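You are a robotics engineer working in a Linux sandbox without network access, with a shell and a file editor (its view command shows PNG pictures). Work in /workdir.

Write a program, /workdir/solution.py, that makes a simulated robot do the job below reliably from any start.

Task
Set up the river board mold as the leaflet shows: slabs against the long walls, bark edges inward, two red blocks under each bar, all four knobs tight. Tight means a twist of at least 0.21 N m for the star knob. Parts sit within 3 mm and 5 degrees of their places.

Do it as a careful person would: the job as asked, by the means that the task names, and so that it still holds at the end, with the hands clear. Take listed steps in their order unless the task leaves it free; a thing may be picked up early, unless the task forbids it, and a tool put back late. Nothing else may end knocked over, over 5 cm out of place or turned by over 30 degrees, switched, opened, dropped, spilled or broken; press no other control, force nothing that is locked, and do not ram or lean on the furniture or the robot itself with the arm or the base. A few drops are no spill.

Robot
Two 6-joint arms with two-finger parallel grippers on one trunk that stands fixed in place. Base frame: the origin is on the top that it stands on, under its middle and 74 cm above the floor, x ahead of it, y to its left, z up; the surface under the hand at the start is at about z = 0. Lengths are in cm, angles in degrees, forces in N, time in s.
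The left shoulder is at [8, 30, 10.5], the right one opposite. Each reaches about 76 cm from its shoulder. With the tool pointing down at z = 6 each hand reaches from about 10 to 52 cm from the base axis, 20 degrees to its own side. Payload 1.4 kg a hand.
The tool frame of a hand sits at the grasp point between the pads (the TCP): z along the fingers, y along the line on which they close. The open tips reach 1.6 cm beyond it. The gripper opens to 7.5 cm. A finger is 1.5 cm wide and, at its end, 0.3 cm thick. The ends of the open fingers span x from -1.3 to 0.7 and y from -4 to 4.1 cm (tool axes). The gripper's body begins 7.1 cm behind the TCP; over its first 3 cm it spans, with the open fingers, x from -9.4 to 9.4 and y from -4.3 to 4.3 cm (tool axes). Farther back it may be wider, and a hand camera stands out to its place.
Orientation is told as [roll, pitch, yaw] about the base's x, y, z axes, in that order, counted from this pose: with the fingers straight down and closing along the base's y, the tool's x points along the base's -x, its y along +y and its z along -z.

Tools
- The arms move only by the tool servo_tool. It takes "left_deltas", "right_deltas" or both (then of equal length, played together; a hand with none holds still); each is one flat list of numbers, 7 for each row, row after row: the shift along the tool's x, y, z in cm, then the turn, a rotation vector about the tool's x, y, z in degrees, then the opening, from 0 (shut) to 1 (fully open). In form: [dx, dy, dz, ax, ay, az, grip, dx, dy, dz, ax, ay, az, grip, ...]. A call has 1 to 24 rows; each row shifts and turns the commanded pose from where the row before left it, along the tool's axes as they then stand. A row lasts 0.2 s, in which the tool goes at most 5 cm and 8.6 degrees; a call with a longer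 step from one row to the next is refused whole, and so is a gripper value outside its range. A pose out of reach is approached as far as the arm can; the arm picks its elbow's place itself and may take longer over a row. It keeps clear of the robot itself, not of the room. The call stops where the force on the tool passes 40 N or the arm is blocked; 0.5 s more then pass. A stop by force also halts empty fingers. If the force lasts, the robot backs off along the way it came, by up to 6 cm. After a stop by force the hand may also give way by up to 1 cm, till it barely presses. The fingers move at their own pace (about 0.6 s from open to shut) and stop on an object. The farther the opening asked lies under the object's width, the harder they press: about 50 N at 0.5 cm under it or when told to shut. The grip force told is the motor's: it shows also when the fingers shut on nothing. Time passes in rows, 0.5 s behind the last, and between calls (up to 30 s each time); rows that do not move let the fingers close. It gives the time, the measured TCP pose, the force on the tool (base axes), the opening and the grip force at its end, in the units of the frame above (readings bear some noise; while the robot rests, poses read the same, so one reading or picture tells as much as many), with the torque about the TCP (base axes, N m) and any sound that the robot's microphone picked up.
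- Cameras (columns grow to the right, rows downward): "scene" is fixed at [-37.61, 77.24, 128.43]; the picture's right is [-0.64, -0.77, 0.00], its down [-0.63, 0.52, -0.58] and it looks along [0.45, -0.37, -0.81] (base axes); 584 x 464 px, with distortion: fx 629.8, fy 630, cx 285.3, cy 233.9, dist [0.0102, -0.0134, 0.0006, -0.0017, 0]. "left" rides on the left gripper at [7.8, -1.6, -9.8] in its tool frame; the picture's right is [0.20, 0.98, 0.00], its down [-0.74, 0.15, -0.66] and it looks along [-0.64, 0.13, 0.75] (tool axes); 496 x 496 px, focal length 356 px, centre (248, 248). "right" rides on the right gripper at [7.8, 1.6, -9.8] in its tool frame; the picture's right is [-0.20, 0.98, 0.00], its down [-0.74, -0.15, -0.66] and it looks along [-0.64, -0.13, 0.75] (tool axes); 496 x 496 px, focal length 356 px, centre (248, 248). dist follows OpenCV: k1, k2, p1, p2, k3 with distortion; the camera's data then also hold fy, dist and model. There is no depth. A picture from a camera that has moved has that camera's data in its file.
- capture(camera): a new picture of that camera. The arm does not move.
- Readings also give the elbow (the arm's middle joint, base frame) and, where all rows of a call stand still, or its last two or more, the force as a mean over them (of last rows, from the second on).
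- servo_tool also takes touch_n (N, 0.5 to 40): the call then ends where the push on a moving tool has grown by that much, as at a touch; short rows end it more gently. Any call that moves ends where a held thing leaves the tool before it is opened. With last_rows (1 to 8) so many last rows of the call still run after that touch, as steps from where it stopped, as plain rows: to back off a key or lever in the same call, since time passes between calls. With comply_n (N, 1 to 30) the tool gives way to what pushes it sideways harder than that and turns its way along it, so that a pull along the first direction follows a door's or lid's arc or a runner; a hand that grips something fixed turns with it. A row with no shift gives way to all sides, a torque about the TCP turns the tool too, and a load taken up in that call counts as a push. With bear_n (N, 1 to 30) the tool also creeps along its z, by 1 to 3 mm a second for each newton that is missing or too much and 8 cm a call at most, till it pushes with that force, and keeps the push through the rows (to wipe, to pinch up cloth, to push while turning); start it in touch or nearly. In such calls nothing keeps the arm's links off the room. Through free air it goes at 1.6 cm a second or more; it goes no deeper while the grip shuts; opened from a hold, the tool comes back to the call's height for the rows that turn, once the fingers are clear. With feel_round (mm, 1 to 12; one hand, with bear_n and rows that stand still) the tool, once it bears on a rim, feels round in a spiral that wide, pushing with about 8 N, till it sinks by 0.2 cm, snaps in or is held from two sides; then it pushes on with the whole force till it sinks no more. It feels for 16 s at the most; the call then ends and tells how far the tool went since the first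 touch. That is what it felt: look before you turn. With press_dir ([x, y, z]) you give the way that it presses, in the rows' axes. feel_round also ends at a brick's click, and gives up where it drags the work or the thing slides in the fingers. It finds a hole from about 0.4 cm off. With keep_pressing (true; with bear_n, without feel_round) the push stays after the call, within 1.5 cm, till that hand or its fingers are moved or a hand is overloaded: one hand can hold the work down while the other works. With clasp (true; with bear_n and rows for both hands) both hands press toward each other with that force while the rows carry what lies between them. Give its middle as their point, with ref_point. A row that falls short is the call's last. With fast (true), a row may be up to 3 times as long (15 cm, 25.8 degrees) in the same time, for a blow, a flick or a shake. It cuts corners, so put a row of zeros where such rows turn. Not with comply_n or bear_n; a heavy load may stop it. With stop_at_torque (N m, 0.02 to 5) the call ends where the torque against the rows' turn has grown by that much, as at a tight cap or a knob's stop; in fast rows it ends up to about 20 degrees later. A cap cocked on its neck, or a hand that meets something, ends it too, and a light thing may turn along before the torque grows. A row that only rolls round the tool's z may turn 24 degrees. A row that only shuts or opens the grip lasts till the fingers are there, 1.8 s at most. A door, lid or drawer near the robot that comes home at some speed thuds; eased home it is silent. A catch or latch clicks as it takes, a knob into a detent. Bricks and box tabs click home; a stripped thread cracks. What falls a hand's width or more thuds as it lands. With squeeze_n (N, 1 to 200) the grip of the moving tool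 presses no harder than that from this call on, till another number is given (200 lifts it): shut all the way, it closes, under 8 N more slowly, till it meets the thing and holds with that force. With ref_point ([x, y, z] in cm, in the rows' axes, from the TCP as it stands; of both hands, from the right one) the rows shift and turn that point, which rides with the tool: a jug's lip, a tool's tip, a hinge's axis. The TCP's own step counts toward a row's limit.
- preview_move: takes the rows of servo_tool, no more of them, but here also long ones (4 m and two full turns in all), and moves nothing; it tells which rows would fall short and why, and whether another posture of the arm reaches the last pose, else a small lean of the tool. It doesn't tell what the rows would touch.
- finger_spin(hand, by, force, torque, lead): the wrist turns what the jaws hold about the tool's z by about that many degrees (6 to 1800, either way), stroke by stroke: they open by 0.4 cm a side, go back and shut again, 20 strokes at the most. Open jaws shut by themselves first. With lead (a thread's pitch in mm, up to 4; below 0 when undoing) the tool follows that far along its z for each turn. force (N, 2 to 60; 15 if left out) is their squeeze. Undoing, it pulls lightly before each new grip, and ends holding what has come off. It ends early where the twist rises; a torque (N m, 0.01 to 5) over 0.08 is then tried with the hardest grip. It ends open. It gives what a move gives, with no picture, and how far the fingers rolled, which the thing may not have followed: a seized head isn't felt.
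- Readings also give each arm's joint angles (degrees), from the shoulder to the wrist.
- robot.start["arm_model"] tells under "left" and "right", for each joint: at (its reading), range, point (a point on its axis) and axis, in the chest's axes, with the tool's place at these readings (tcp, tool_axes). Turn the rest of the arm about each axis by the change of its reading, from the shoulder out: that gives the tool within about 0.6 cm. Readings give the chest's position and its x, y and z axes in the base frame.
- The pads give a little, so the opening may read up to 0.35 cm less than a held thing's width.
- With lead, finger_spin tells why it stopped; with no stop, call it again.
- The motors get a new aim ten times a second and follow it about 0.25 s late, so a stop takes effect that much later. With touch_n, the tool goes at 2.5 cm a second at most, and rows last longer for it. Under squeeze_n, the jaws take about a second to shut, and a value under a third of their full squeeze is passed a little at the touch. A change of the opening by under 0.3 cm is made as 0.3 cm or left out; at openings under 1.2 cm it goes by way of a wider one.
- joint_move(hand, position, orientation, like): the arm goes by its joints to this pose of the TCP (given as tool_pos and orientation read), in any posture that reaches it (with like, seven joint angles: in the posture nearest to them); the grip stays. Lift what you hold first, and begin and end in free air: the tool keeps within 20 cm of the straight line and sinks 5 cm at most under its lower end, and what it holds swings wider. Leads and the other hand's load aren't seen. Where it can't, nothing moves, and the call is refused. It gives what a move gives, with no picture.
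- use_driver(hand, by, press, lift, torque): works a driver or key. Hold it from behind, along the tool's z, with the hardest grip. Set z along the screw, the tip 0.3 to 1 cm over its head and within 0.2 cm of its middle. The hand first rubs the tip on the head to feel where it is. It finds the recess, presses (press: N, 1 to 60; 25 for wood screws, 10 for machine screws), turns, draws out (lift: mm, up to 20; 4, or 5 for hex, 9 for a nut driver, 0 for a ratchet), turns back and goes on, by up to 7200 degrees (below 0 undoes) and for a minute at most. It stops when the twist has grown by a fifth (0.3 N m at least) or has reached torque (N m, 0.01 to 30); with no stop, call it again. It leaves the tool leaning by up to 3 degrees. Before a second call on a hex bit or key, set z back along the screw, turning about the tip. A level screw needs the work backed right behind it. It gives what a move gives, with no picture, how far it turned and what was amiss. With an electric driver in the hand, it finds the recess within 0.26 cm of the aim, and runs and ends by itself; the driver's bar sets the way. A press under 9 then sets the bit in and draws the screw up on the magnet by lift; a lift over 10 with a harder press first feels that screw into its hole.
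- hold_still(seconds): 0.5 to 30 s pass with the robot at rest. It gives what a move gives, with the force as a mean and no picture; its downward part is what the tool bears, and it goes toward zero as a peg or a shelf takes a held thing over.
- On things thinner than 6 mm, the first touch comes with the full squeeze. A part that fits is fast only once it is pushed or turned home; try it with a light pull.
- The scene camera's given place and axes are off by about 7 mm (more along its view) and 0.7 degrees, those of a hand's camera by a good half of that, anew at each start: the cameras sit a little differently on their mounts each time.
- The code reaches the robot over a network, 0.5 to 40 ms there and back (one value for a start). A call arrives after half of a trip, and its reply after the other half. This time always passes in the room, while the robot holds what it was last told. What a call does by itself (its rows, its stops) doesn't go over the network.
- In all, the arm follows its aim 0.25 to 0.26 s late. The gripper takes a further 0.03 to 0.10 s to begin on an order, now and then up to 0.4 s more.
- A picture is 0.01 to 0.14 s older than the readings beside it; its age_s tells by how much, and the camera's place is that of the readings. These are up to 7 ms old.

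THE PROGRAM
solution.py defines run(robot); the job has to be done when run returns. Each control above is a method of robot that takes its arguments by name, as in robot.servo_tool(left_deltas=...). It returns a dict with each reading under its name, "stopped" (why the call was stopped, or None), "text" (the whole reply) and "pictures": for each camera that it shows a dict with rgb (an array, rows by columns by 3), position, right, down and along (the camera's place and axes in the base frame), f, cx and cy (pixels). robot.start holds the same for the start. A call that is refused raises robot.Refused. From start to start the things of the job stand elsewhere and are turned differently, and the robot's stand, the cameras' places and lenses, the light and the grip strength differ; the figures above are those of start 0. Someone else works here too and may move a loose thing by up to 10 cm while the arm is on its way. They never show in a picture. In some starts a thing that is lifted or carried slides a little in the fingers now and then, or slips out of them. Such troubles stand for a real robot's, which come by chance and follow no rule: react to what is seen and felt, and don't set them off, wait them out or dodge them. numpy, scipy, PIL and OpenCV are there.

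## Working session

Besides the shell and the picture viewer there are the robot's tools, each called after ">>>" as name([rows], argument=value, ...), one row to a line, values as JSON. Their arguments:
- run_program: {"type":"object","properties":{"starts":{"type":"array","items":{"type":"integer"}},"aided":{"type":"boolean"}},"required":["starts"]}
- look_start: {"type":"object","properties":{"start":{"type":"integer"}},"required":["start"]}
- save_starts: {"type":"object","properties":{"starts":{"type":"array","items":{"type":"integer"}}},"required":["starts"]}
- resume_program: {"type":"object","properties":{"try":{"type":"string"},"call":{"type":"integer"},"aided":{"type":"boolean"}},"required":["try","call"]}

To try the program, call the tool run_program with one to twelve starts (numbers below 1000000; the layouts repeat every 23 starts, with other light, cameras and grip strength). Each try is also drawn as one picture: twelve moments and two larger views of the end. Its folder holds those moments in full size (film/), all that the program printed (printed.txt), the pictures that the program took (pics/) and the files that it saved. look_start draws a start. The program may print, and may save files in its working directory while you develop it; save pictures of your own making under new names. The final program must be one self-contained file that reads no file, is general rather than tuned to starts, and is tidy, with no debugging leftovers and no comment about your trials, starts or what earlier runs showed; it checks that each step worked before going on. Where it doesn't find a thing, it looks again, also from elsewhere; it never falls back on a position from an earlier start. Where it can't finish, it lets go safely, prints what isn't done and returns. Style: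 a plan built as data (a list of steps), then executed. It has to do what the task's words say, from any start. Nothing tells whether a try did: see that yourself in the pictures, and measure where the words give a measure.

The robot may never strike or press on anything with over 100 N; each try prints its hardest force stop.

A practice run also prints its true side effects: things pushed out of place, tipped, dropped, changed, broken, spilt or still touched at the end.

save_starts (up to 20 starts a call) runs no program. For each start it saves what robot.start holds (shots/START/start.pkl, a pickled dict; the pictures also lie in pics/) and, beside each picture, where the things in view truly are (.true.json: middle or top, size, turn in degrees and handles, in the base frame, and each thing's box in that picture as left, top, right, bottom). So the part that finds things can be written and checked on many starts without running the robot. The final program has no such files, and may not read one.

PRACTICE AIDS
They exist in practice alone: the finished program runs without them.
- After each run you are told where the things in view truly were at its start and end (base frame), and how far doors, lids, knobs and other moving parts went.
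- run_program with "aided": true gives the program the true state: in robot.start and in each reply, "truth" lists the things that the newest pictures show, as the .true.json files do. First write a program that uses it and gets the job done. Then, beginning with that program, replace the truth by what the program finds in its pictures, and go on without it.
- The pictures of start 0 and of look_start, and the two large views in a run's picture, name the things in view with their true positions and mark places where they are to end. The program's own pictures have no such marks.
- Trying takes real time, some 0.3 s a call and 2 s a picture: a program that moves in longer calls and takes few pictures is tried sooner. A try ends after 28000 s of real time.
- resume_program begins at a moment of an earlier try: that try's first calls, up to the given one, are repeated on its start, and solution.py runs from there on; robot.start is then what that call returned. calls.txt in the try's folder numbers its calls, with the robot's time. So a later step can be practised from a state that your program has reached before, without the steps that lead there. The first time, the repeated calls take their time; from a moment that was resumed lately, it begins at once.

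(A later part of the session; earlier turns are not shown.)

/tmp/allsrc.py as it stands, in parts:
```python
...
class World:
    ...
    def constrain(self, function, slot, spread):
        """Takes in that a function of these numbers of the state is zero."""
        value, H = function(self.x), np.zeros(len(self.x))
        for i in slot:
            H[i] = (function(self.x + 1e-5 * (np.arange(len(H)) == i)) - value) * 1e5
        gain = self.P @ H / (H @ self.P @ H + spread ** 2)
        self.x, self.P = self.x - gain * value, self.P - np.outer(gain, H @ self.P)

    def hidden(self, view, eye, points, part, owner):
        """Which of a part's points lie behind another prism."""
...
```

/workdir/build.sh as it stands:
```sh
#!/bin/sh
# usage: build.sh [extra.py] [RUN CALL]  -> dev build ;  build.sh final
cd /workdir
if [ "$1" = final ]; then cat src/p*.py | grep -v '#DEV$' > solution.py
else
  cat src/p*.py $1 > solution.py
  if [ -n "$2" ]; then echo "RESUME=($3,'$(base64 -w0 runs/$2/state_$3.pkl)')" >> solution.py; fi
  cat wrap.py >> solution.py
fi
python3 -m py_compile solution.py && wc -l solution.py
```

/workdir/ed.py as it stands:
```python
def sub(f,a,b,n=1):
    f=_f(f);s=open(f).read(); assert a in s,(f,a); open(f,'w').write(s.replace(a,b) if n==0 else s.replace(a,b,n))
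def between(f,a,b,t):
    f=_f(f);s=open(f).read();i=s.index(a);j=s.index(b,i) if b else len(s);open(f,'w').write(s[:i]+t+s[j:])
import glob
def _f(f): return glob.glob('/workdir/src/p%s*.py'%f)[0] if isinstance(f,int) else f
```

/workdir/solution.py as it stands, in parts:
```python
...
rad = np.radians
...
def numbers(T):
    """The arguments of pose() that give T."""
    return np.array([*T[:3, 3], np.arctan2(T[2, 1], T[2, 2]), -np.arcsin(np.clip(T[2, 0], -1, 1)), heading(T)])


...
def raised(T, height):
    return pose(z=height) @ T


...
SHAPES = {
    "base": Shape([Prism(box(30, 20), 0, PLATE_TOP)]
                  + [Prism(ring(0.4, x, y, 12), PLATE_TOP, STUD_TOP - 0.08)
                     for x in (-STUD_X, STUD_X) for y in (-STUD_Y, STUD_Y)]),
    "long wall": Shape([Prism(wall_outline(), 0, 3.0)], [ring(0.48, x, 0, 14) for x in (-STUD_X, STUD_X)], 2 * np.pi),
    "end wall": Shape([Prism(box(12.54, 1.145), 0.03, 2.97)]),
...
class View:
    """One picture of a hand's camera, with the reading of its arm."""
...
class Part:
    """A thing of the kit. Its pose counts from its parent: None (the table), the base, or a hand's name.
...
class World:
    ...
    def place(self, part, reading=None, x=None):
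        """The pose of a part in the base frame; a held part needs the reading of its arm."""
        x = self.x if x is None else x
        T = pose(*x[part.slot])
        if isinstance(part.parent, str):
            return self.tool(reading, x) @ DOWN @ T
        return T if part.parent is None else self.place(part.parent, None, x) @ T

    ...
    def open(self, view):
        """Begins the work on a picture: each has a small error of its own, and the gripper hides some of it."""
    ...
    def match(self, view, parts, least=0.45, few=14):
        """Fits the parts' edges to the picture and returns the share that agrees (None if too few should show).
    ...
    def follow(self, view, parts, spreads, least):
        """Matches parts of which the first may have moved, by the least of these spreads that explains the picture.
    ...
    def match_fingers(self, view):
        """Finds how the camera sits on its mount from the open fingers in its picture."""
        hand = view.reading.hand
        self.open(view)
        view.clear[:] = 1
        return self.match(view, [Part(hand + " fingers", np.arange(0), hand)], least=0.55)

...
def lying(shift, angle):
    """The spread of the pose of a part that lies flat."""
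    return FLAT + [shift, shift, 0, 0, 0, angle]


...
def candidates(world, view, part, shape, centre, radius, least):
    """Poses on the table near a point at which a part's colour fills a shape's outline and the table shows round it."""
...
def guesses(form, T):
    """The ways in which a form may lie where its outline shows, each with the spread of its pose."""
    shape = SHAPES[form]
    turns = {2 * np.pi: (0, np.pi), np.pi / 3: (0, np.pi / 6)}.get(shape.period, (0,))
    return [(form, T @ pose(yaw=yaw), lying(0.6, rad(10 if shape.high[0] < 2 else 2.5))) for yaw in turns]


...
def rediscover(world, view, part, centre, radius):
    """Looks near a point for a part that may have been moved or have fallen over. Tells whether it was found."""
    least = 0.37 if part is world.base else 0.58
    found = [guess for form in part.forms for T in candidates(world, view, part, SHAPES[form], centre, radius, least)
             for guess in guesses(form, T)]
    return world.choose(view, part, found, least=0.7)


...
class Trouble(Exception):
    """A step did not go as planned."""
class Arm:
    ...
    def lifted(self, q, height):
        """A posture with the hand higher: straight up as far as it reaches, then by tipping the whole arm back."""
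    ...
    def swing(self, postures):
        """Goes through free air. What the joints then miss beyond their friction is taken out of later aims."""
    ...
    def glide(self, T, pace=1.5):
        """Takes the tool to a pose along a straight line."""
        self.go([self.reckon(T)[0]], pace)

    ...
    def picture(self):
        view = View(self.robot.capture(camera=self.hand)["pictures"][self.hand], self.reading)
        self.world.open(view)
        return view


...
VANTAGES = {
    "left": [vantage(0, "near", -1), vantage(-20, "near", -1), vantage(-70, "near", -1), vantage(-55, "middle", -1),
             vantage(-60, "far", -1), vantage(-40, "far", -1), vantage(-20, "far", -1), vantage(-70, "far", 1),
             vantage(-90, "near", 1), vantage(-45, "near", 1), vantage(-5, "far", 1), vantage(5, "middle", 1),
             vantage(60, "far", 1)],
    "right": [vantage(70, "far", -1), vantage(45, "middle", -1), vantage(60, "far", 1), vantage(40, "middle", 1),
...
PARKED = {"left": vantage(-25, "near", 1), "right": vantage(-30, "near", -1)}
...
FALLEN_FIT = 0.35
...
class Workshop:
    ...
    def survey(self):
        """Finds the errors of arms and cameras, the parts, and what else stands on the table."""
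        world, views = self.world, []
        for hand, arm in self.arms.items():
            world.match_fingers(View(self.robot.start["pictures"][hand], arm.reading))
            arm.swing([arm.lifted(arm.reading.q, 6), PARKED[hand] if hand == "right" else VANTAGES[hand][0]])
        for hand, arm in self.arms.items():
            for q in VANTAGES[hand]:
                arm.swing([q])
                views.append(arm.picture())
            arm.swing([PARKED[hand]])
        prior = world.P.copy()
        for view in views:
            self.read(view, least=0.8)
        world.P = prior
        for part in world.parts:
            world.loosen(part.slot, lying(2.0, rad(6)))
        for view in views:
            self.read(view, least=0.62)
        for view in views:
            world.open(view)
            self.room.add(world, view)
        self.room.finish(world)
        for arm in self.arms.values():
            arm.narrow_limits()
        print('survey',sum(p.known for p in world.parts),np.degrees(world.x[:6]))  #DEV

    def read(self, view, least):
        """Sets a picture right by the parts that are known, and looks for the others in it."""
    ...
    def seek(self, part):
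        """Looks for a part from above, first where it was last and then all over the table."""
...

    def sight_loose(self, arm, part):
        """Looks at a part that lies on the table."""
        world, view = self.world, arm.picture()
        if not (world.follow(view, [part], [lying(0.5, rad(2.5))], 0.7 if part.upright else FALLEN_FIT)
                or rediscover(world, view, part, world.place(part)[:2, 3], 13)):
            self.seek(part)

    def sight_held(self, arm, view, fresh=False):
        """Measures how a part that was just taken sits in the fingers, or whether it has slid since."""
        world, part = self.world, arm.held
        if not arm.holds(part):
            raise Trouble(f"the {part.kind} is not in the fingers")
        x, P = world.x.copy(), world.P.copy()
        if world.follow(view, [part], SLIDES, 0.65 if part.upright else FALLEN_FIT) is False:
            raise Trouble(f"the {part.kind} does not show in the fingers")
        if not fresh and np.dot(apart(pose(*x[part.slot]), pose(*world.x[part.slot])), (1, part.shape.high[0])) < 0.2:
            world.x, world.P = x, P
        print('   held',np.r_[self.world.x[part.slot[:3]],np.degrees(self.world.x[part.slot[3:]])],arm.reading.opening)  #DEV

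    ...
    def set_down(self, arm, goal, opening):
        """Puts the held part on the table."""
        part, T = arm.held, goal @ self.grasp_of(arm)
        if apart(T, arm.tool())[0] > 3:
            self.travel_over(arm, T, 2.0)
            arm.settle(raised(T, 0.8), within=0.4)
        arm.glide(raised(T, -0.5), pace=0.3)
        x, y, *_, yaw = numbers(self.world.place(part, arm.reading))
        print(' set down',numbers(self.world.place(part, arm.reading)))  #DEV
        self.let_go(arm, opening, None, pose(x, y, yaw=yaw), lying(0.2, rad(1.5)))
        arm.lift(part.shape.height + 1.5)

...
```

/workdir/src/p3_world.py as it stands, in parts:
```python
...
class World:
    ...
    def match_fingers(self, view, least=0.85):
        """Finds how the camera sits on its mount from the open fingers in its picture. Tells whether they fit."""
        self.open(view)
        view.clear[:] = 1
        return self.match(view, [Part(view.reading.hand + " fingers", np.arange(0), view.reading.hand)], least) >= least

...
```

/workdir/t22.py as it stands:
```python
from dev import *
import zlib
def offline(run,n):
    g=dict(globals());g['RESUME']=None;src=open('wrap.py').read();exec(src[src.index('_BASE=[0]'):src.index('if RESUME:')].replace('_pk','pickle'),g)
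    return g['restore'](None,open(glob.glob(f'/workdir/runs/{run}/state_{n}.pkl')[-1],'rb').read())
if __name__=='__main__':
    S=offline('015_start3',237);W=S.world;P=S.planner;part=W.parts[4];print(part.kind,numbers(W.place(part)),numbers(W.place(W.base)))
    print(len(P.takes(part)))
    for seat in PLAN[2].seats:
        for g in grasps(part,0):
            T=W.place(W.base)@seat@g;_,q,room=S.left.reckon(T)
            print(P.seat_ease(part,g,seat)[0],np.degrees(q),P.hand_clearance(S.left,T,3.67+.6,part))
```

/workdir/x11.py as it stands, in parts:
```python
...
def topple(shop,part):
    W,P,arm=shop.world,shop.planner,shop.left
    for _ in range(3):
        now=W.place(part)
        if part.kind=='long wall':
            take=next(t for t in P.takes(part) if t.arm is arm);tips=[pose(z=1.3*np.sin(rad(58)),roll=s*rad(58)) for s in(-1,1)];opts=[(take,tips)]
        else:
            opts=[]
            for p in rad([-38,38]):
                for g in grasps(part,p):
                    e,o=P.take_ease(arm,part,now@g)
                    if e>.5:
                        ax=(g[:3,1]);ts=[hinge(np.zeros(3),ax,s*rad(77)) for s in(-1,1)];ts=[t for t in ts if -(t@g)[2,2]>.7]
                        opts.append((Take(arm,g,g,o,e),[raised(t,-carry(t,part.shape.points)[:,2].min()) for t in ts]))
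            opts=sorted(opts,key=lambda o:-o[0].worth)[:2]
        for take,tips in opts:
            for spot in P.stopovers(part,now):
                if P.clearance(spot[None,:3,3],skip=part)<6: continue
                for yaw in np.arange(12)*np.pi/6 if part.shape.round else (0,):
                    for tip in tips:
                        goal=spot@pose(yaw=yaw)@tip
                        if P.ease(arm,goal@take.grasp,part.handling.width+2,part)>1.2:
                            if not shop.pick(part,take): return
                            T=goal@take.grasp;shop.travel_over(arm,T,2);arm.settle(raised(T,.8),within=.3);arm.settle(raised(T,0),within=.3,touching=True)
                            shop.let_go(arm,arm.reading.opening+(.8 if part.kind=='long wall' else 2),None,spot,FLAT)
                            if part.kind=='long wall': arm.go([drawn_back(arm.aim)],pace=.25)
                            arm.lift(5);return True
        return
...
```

```bash
cd /workdir && python3 - <<'E'
from ed import *
sub(4,'''    found = [guess for form in part.forms for T in candidates(world, view, part, SHAPES[form], centre, radius, least)
             for guess in guesses(form, T)]
''','''    found = [guess for form in part.forms for T in candidates(world, view, part, SHAPES[form], centre, radius, least)
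             for rival in sorted({form, part.kind}) for guess in guesses(rival, T)]
''')
between(7,'    def sight_loose(','    def sight_held(','''    def sight_loose(self, arm, part):
        """Looks at a part that lies on the table."""
        world, view, spreads = self.world, arm.picture(), [lying(0.5, rad(2.5))]
        if not (world.follow(view, [part], spreads, 0.7)
                or rediscover(world, view, part, world.place(part)[:2, 3], 13)
                or not part.upright and world.follow(view, [part], spreads, FALLEN_FIT)):
            self.seek(part)

''')
sub(7,'''        arm.glide(raised(T, -0.5), pace=0.3)
        x, y, *_, yaw = numbers(self.world.place(part, arm.reading))
''','''        for depth in (0.5, 0.8, 1.1):
            arm.glide(raised(T, -depth), pace=0.3)
            x, y, z, *_, yaw = numbers(self.world.place(part, arm.reading))
            if z < 0.15 or arm.reading.force[2] > 5:
                break
''')
sub(7,'''        for hand, arm in self.arms.items():
            world.match_fingers(View(self.robot.start["pictures"][hand], arm.reading))
            arm.swing([arm.lifted(arm.reading.q, 6), PARKED[hand] if hand == "right" else VANTAGES[hand][0]])
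        for hand, arm in self.arms.items():
            for q in VANTAGES[hand]:
                arm.swing([q])
                views.append(arm.picture())
            arm.swing([PARKED[hand]])
''','''        first = {hand: View(self.robot.start["pictures"][hand], arm.reading) for hand, arm in self.arms.items()}
        for hand, arm in self.arms.items():
            arm.swing([arm.lifted(arm.reading.q, 6), PARKED[hand] if hand == "right" else VANTAGES[hand][0]])
        for hand, arm in self.arms.items():
            for q in VANTAGES[hand]:
                arm.swing([q])
                views.append(arm.picture())
            arm.swing([PARKED[hand]])
            if not any(world.match_fingers(view) for view in [first[hand]] + views[-len(VANTAGES[hand]):]):
                raise Trouble(f"the {hand} camera does not show its fingers")
''')
sub(3,"[Part(view.reading.hand + \" fingers\", np.arange(0), view.reading.hand)], least) >= least","[Part(hand + \" fingers\", np.arange(0), hand)], least) >= least")
sub(3,'''        self.open(view)
        view.clear[:] = 1
        return self.match(''','''        hand = view.reading.hand
        self.open(view)
        view.clear[:] = 1
        return self.match(''')
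E
sed -e 's/s\*rad(77)/s*rad(47)/; s/rad(\[-38,38\])/rad([-22,22])/' x11.py > x12.py; ./build.sh x12.py; python3 -c "import ast;ast.parse(open('/workdir/solution.py').read())"
```

```text
1959 solution.py
```

>>> run_program(starts=[3,91], aided=true)

```text
start 3: the program ran to its end; ended at 531 s after 236 calls; force stops 0; side effects: none; picture: runs/044_start3/film.png
truly, at the start (base frame, cm): mold base middle [29.0, 34.6, 3.8], turned -175.0 degrees; long white wall middle [33.6, 50.4, 1.5], turned 2.0 degrees; yellow end wall middle [16.6, 65.8, 1.5], turned 84.0 degrees; long white wall middle [30.3, 56.4, 1.5], turned 1.0 degrees; yellow end wall middle [36.9, 69.3, 1.5], turned -99.0 degrees; clamp bar middle [38.4, -2.7, 0.5], turned -88.0 degrees; dark walnut slab middle [42.7, 11.3, 0.9], turned -1.0 degrees; pale maple slab middle [38.5, 3.1, 0.9], turned -177.0 degrees; red block middle [18.5, -6.9, 0.6], turned 156.0 degrees; red block middle [15.0, 0.2, 0.6], turned 121.0 degrees; red block middle [38.2, -13.4, 0.6], turned -56.0 degrees; red block middle [44.7, -15.0, 0.6], turned -164.0 degrees; star knob middle [8.2, 74.3, 1.0], turned 150.0 degrees; star knob middle [21.2, 74.4, 1.0], turned 62.0 degrees; star knob middle [6.4, -8.8, 1.0], turned 159.0 degrees; star knob middle [29.8, -15.0, 1.0], turned -156.0 degrees
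truly, at the end (base frame, cm): mold base middle [29.0, 34.6, 3.8], turned -175.0 degrees; long white wall middle [33.6, 50.4, 1.5], turned 2.0 degrees; yellow end wall middle [16.6, 65.8, 1.5], turned 84.0 degrees; clamp bar middle [39.3, 63.1, 0.5], turned -96.0 degrees; long white wall middle [30.3, 56.4, 1.5], turned 1.0 degrees; yellow end wall middle [36.9, 69.3, 1.5], turned -99.0 degrees; clamp bar middle [38.4, -2.7, 0.5], turned -88.0 degrees; dark walnut slab middle [42.7, 11.3, 0.9], turned -1.0 degrees; pale maple slab middle [38.5, 3.1, 0.9], turned -177.0 degrees; red block middle [18.5, -6.9, 0.6], turned 156.0 degrees; red block middle [15.0, 0.2, 0.6], turned 121.0 degrees; red block middle [44.7, -15.0, 0.6], turned -164.0 degrees; star knob middle [8.2, 74.3, 1.0], turned 150.0 degrees; star knob middle [11.0, -10.1, 1.0], turned -129.0 degrees; star knob middle [29.8, -15.0, 1.0], turned -156.0 degrees; yellow paint jar middle [28.0, -32.0, 5.1], turned -112.0 degrees
survey 17 [-0.7  0.   0.2  1.6 -1.4 -0.9] | kno lean/45 > knob/0 | kno knob/0 | kno lean/45 > knob/0 | kno lean/45 > knob/0 | calls 237 pics 44 real 614 robot 561

start 91: the program ran to its end; ended at 295 s after 169 calls; force stops 0; side effects: none; picture: runs/044_start91/film.png
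truly, at the start (base frame, cm): mold base middle [34.2, 25.4, 3.8], turned 2.0 degrees; long white wall middle [29.7, 46.3, 1.5], turned 25.0 degrees; yellow end wall middle [8.6, 69.0, 1.5], turned 177.0 degrees; clamp bar middle [34.0, 64.4, 0.5], turned -89.0 degrees; long white wall middle [25.6, 57.1, 1.5], turned -1.0 degrees; yellow end wall middle [38.4, 77.6, 1.5], turned 175.0 degrees; clamp bar middle [32.3, -8.4, 0.5], turned 73.0 degrees; dark walnut slab middle [33.5, 9.9, 0.9], turned -178.0 degrees; pale maple slab middle [42.3, 1.2, 0.9], turned 168.0 degrees; red block middle [21.6, -1.4, 0.6], turned -96.0 degrees; red block middle [20.1, -6.0, 0.6], turned 122.0 degrees; red block middle [37.3, -19.7, 0.6], turned -162.0 degrees; red block middle [30.7, -19.7, 0.6], turned 116.0 degrees; star knob middle [24.5, 72.5, 1.0], turned 114.0 degrees; star knob middle [30.4, 74.4, 1.0], turned -102.0 degrees; star knob middle [19.9, -19.6, 1.0], turned -30.0 degrees
truly, at the end (base frame, cm): mold base middle [34.2, 25.4, 3.8], turned 2.0 degrees; long white wall middle [29.7, 46.3, 1.5], turned 25.0 degrees; yellow end wall middle [8.6, 69.0, 1.5], turned 177.0 degrees; clamp bar middle [34.0, 64.4, 0.5], turned -89.0 degrees; long white wall middle [25.6, 57.2, 1.5], turned -1.0 degrees; yellow end wall middle [38.4, 77.6, 1.5], turned 175.0 degrees; clamp bar middle [32.3, -8.4, 0.5], turned 73.0 degrees; dark walnut slab middle [33.5, 9.9, 0.9], turned -178.0 degrees; pale maple slab middle [42.3, 1.2, 0.9], turned 168.0 degrees; red block middle [21.6, -1.4, 0.6], turned -96.0 degrees; red block middle [20.1, -6.0, 0.6], turned 122.0 degrees; red block middle [37.3, -19.7, 0.6], turned -162.0 degrees; red block middle [30.7, -19.7, 0.6],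 turned 116.0 degrees; star knob middle [17.6, 72.7, 1.0], turned 113.0 degrees; star knob middle [5.6, 55.5, 1.0], turned -11.0 degrees; star knob middle [19.9, -19.6, 1.0], turned -30.0 degrees
survey 17 [ 0.  -0.  -0.2 -0.4  0.7  1.2] | kno knob/0 | kno lean/45 > knob/0 | kno lean/45 > knob/0 | kno knob/0 | calls 170 pics 43 real 369 robot 320
```

```bash
cd /workdir && cat build.sh src/p1_geometry.py; ./build.sh final; python3 -m pyflakes solution.py 2>&1 | head; awk 'length>125' solution.py | wc -l; awk '{print length}' solution.py | sort -n | tail -3; for n in $(grep -oE "^[A-Z_, ]+ =" solution.py | tr -d '=,' ); do c=$(grep -cw $n solution.py); [ $c -lt 2 ] && echo unused $n; done; for n in $(grep -oE "def [a-z_]+" solution.py | cut -c5-); do c=$(grep -cw $n solution.py); [ $c -lt 2 ] && echo unused $n; done
```

```text
#!/bin/sh
# usage: build.sh [extra.py] [RUN CALL]  -> dev build ;  build.sh final
cd /workdir
if [ "$1" = final ]; then cat src/p*.py | grep -v '#DEV$' > solution.py
else
  cat src/p*.py $1 > solution.py
  if [ -n "$2" ]; then echo "RESUME=($3,'$(base64 -w0 runs/$2/state_$3.pkl)')" >> solution.py; fi
  cat wrap.py >> solution.py
fi
python3 -m py_compile solution.py && wc -l solution.py
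"""Sets up the river board mold: long walls, end walls, slabs, blocks, bars and knobs.

Lengths are in cm, angles in radians unless a name says otherwise, poses are 4 x 4 matrices.
"""
import functools
import itertools
from collections import namedtuple

import cv2
import numpy as np
from scipy.spatial.transform import Rotation

rad = np.radians


# ---------------------------------------------------------------- poses

def turn(vector):
    """The rotation matrix of a rotation vector."""
    return cv2.Rodrigues(np.asarray(vector, float))[0]


def turn_vector(matrix):
    return Rotation.from_matrix(matrix).as_rotvec()


def pose(x=0.0, y=0.0, z=0.0, roll=0.0, pitch=0.0, yaw=0.0):
    cr, sr, cp, sp, cy, sy = np.cos(roll), np.sin(roll), np.cos(pitch), np.sin(pitch), np.cos(yaw), np.sin(yaw)
    return np.array([[cy * cp, cy * sp * sr - sy * cr, cy * sp * cr + sy * sr, x],
                     [sy * cp, sy * sp * sr + cy * cr, sy * sp * cr - cy * sr, y],
                     [-sp, cp * sr, cp * cr, z],
                     [0, 0, 0, 1.0]])


def numbers(T):
    """The arguments of pose() that give T."""
    return np.array([*T[:3, 3], np.arctan2(T[2, 1], T[2, 2]), -np.arcsin(np.clip(T[2, 0], -1, 1)), heading(T)])


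def heading(T):
    return np.arctan2(T[1, 0], T[0, 0])


def frame(matrix, origin):
    T = np.eye(4)
    T[:3, :3], T[:3, 3] = matrix, origin
    return T


def inverse(T):
    return frame(T[:3, :3].T, -T[:3, :3].T @ T[:3, 3])


def carry(T, points):
    return np.asarray(points) @ T[:3, :3].T + T[:3, 3]


def raised(T, height):
    return pose(z=height) @ T


def hinge(point, axis, angle):
    matrix = turn(axis * angle)
    return frame(matrix, point - matrix @ point)


def blend(A, B, share):
    matrix = A[:3, :3] @ turn(share * turn_vector(A[:3, :3].T @ B[:3, :3]))
    return frame(matrix, A[:3, 3] + share * (B[:3, 3] - A[:3, 3]))


def apart(A, B):
    """The distance and the angle between two poses."""
    return np.linalg.norm(A[:3, 3] - B[:3, 3]), np.linalg.norm(turn_vector(A[:3, :3].T @ B[:3, :3]))


def wrap(angle, period=2 * np.pi):
    return (angle + period / 2) % period - period / 2


def cross(a, b):
    return a[..., [1, 2, 0]] * b[..., [2, 0, 1]] - a[..., [2, 0, 1]] * b[..., [1, 2, 0]]


def from_segment(points, start, end):
    """The distances of points from a stretch of a line."""
    rays, line = points - start, end - start
    return np.linalg.norm(rays - np.clip(rays @ line / (line @ line), 0, 1)[:, None] * line, axis=1)


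UP = np.array([0.0, 0.0, 1.0])
DOWN = np.diag([-1.0, 1.0, -1.0, 1.0])


class Chain:
    """The kinematics of one arm, from the robot's own model."""

    JOINTS = [0, 1, 3, 4, 5, 6]

    def __init__(self, start, hand):
        model, chest = start["arm_model"][hand], np.array(start["chest position"])
        self.home = rad(np.array(model["at"])[self.JOINTS])
        self.limits = rad(np.array(model["range"])[self.JOINTS])
        self.points = np.array(model["point"])[self.JOINTS] + chest
        axes = np.array(model["axis"])[self.JOINTS]
        self.axes = axes / np.linalg.norm(axes, axis=1, keepdims=True)
        self.tool = frame(Rotation.from_matrix(np.array(model["tool_axes"]).T).as_matrix(), model["tcp"] + chest)
        self.foot = self.points[0, :2]

    def forward(self, q):
        """The tool's pose, and a point and the axis of each joint."""
        T, points, axes = np.eye(4), np.empty((6, 3)), np.empty((6, 3))
        for i in range(6):
            points[i], axes[i] = carry(T, self.points[i]), T[:3, :3] @ self.axes[i]
            T = T @ hinge(self.points[i], self.axes[i], q[i] - self.home[i])
        return T @ self.tool, points, axes

    def bearing(self, point):
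        return np.arctan2(point[1] - self.foot[1], point[0] - self.foot[0])

    def solve(self, T, near=None):
        """The joint angles for a tool pose, and the room that they leave (below 0: out of reach)."""
        bearing = self.bearing(T[:2, 3])
        spin = wrap(heading(T @ DOWN) - bearing)
        q = np.r_[bearing * self.axes[0, 2], self.home[1:5], spin * self.axes[5, 2]] if near is None else near.copy()
        for _ in range(25):
            now, points, axes = self.forward(q)
            miss = np.r_[T[:3, 3] - now[:3, 3], 20 * cv2.Rodrigues(T[:3, :3] @ now[:3, :3].T)[0].ravel()]
            if np.linalg.norm(miss) < 0.005:
                q[5] = wrap(q[5])
                return q, np.minimum(q - self.limits[:, 0], self.limits[:, 1] - q).min()
            J = np.hstack([cross(axes, now[:3, 3] - points), 20 * axes]).T
            step = np.linalg.solve(J.T @ J + 0.3 * np.eye(6), J.T @ miss)
            q += step * min(1, 0.5 / np.abs(step).max())
        return q, -1.0


1796 solution.py
python3.13: No module named pyflakes
3
126
127
127
unused constrain
unused run
```

```bash
cd /workdir && python3 - <<'E'
from ed import *
between(3,'    def constrain(','    def hidden(','')
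E
grep -n "constrain" src/*.py; awk 'length>125 && !/#DEV/ {print FILENAME": "$0}' src/p*.py; cat t50.py; ./build.sh
```

```text
src/p7_work.py:         if not world.follow(view, [part], [lying(0.35, rad(1.5)), lying(0.9, rad(4))] if flat else [SEATED, 4 * SEATED], 0.6):
src/p7_work.py:                 part.turned, _ = self.twist(world.place(world.base) @ goal, raised(self.grasp_of(arm), 0.2), angle, TWIST_STEP)
src/p8_run.py:          [pose(x, y, BAR_TOP) for x in (-STUD_X, STUD_X) for y in (-STUD_Y, STUD_Y)], Workshop.start_thread, Workshop.tighten),
"""true errors of the parts in the last pictures of aided runs"""
from t22 import *
def things(r):
    T=r.get('truth') if isinstance(r,dict) else None
    return (T['things'] if isinstance(T,dict) else T) or []
def last_state(run): return max(int(f.split('_')[-1][:-4]) for f in glob.glob(f'/workdir/runs/{run}/state_*.pkl'))
def errs(run):
    L=load(run);n0=None
    fr=[things(l[2]) for l in L if things(l[2])]
    seats={'red block':[(x,y) for x in(-6,6) for y in(-3.9,3.9)],'slab':[(0,-3.6),(0,3.6)],'yellow end wall':[(-11.5,0),(11.5,0)],'long white wall':[(0,-7),(0,7)],'clamp bar':[(-6,0),(6,0)]}
    b=[t for F in fr for t in F if t['name']=='mold base'][-1]
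    S=offline(run,last_state(run));y=heading(S.world.place(S.world.base));y0=rad(b['yaw']);y=y0+np.clip(wrap(y-y0,np.pi),-rad(.5),rad(.5))
    B=inverse(pose(*b['centre'][:2],0,yaw=y));out=[]
    for k,SS in seats.items():
        o=[]
        for s in SS:
            e=None
            for i,F in enumerate(fr):
                for t in F:
                    if k in t['name'] and t['centre'][2]>2.5:
                        d=carry(B,t['centre'])[:2]-s
                        if np.linalg.norm(d)<1.5: e=(np.linalg.norm(d)*10,len(fr)-i)
            o.append('%.1f%s'%(e[0],'*' if e[1]>250 else '') if e else '?')
        out.append(k.split()[-1]+' '+' '.join(o))
    print(run,' | '.join(out))
for r in sys.argv[1:] if __name__=="__main__" else ():
    for f in sorted(glob.glob(f'runs/{r}')): errs(f[5:])
1901 solution.py
```

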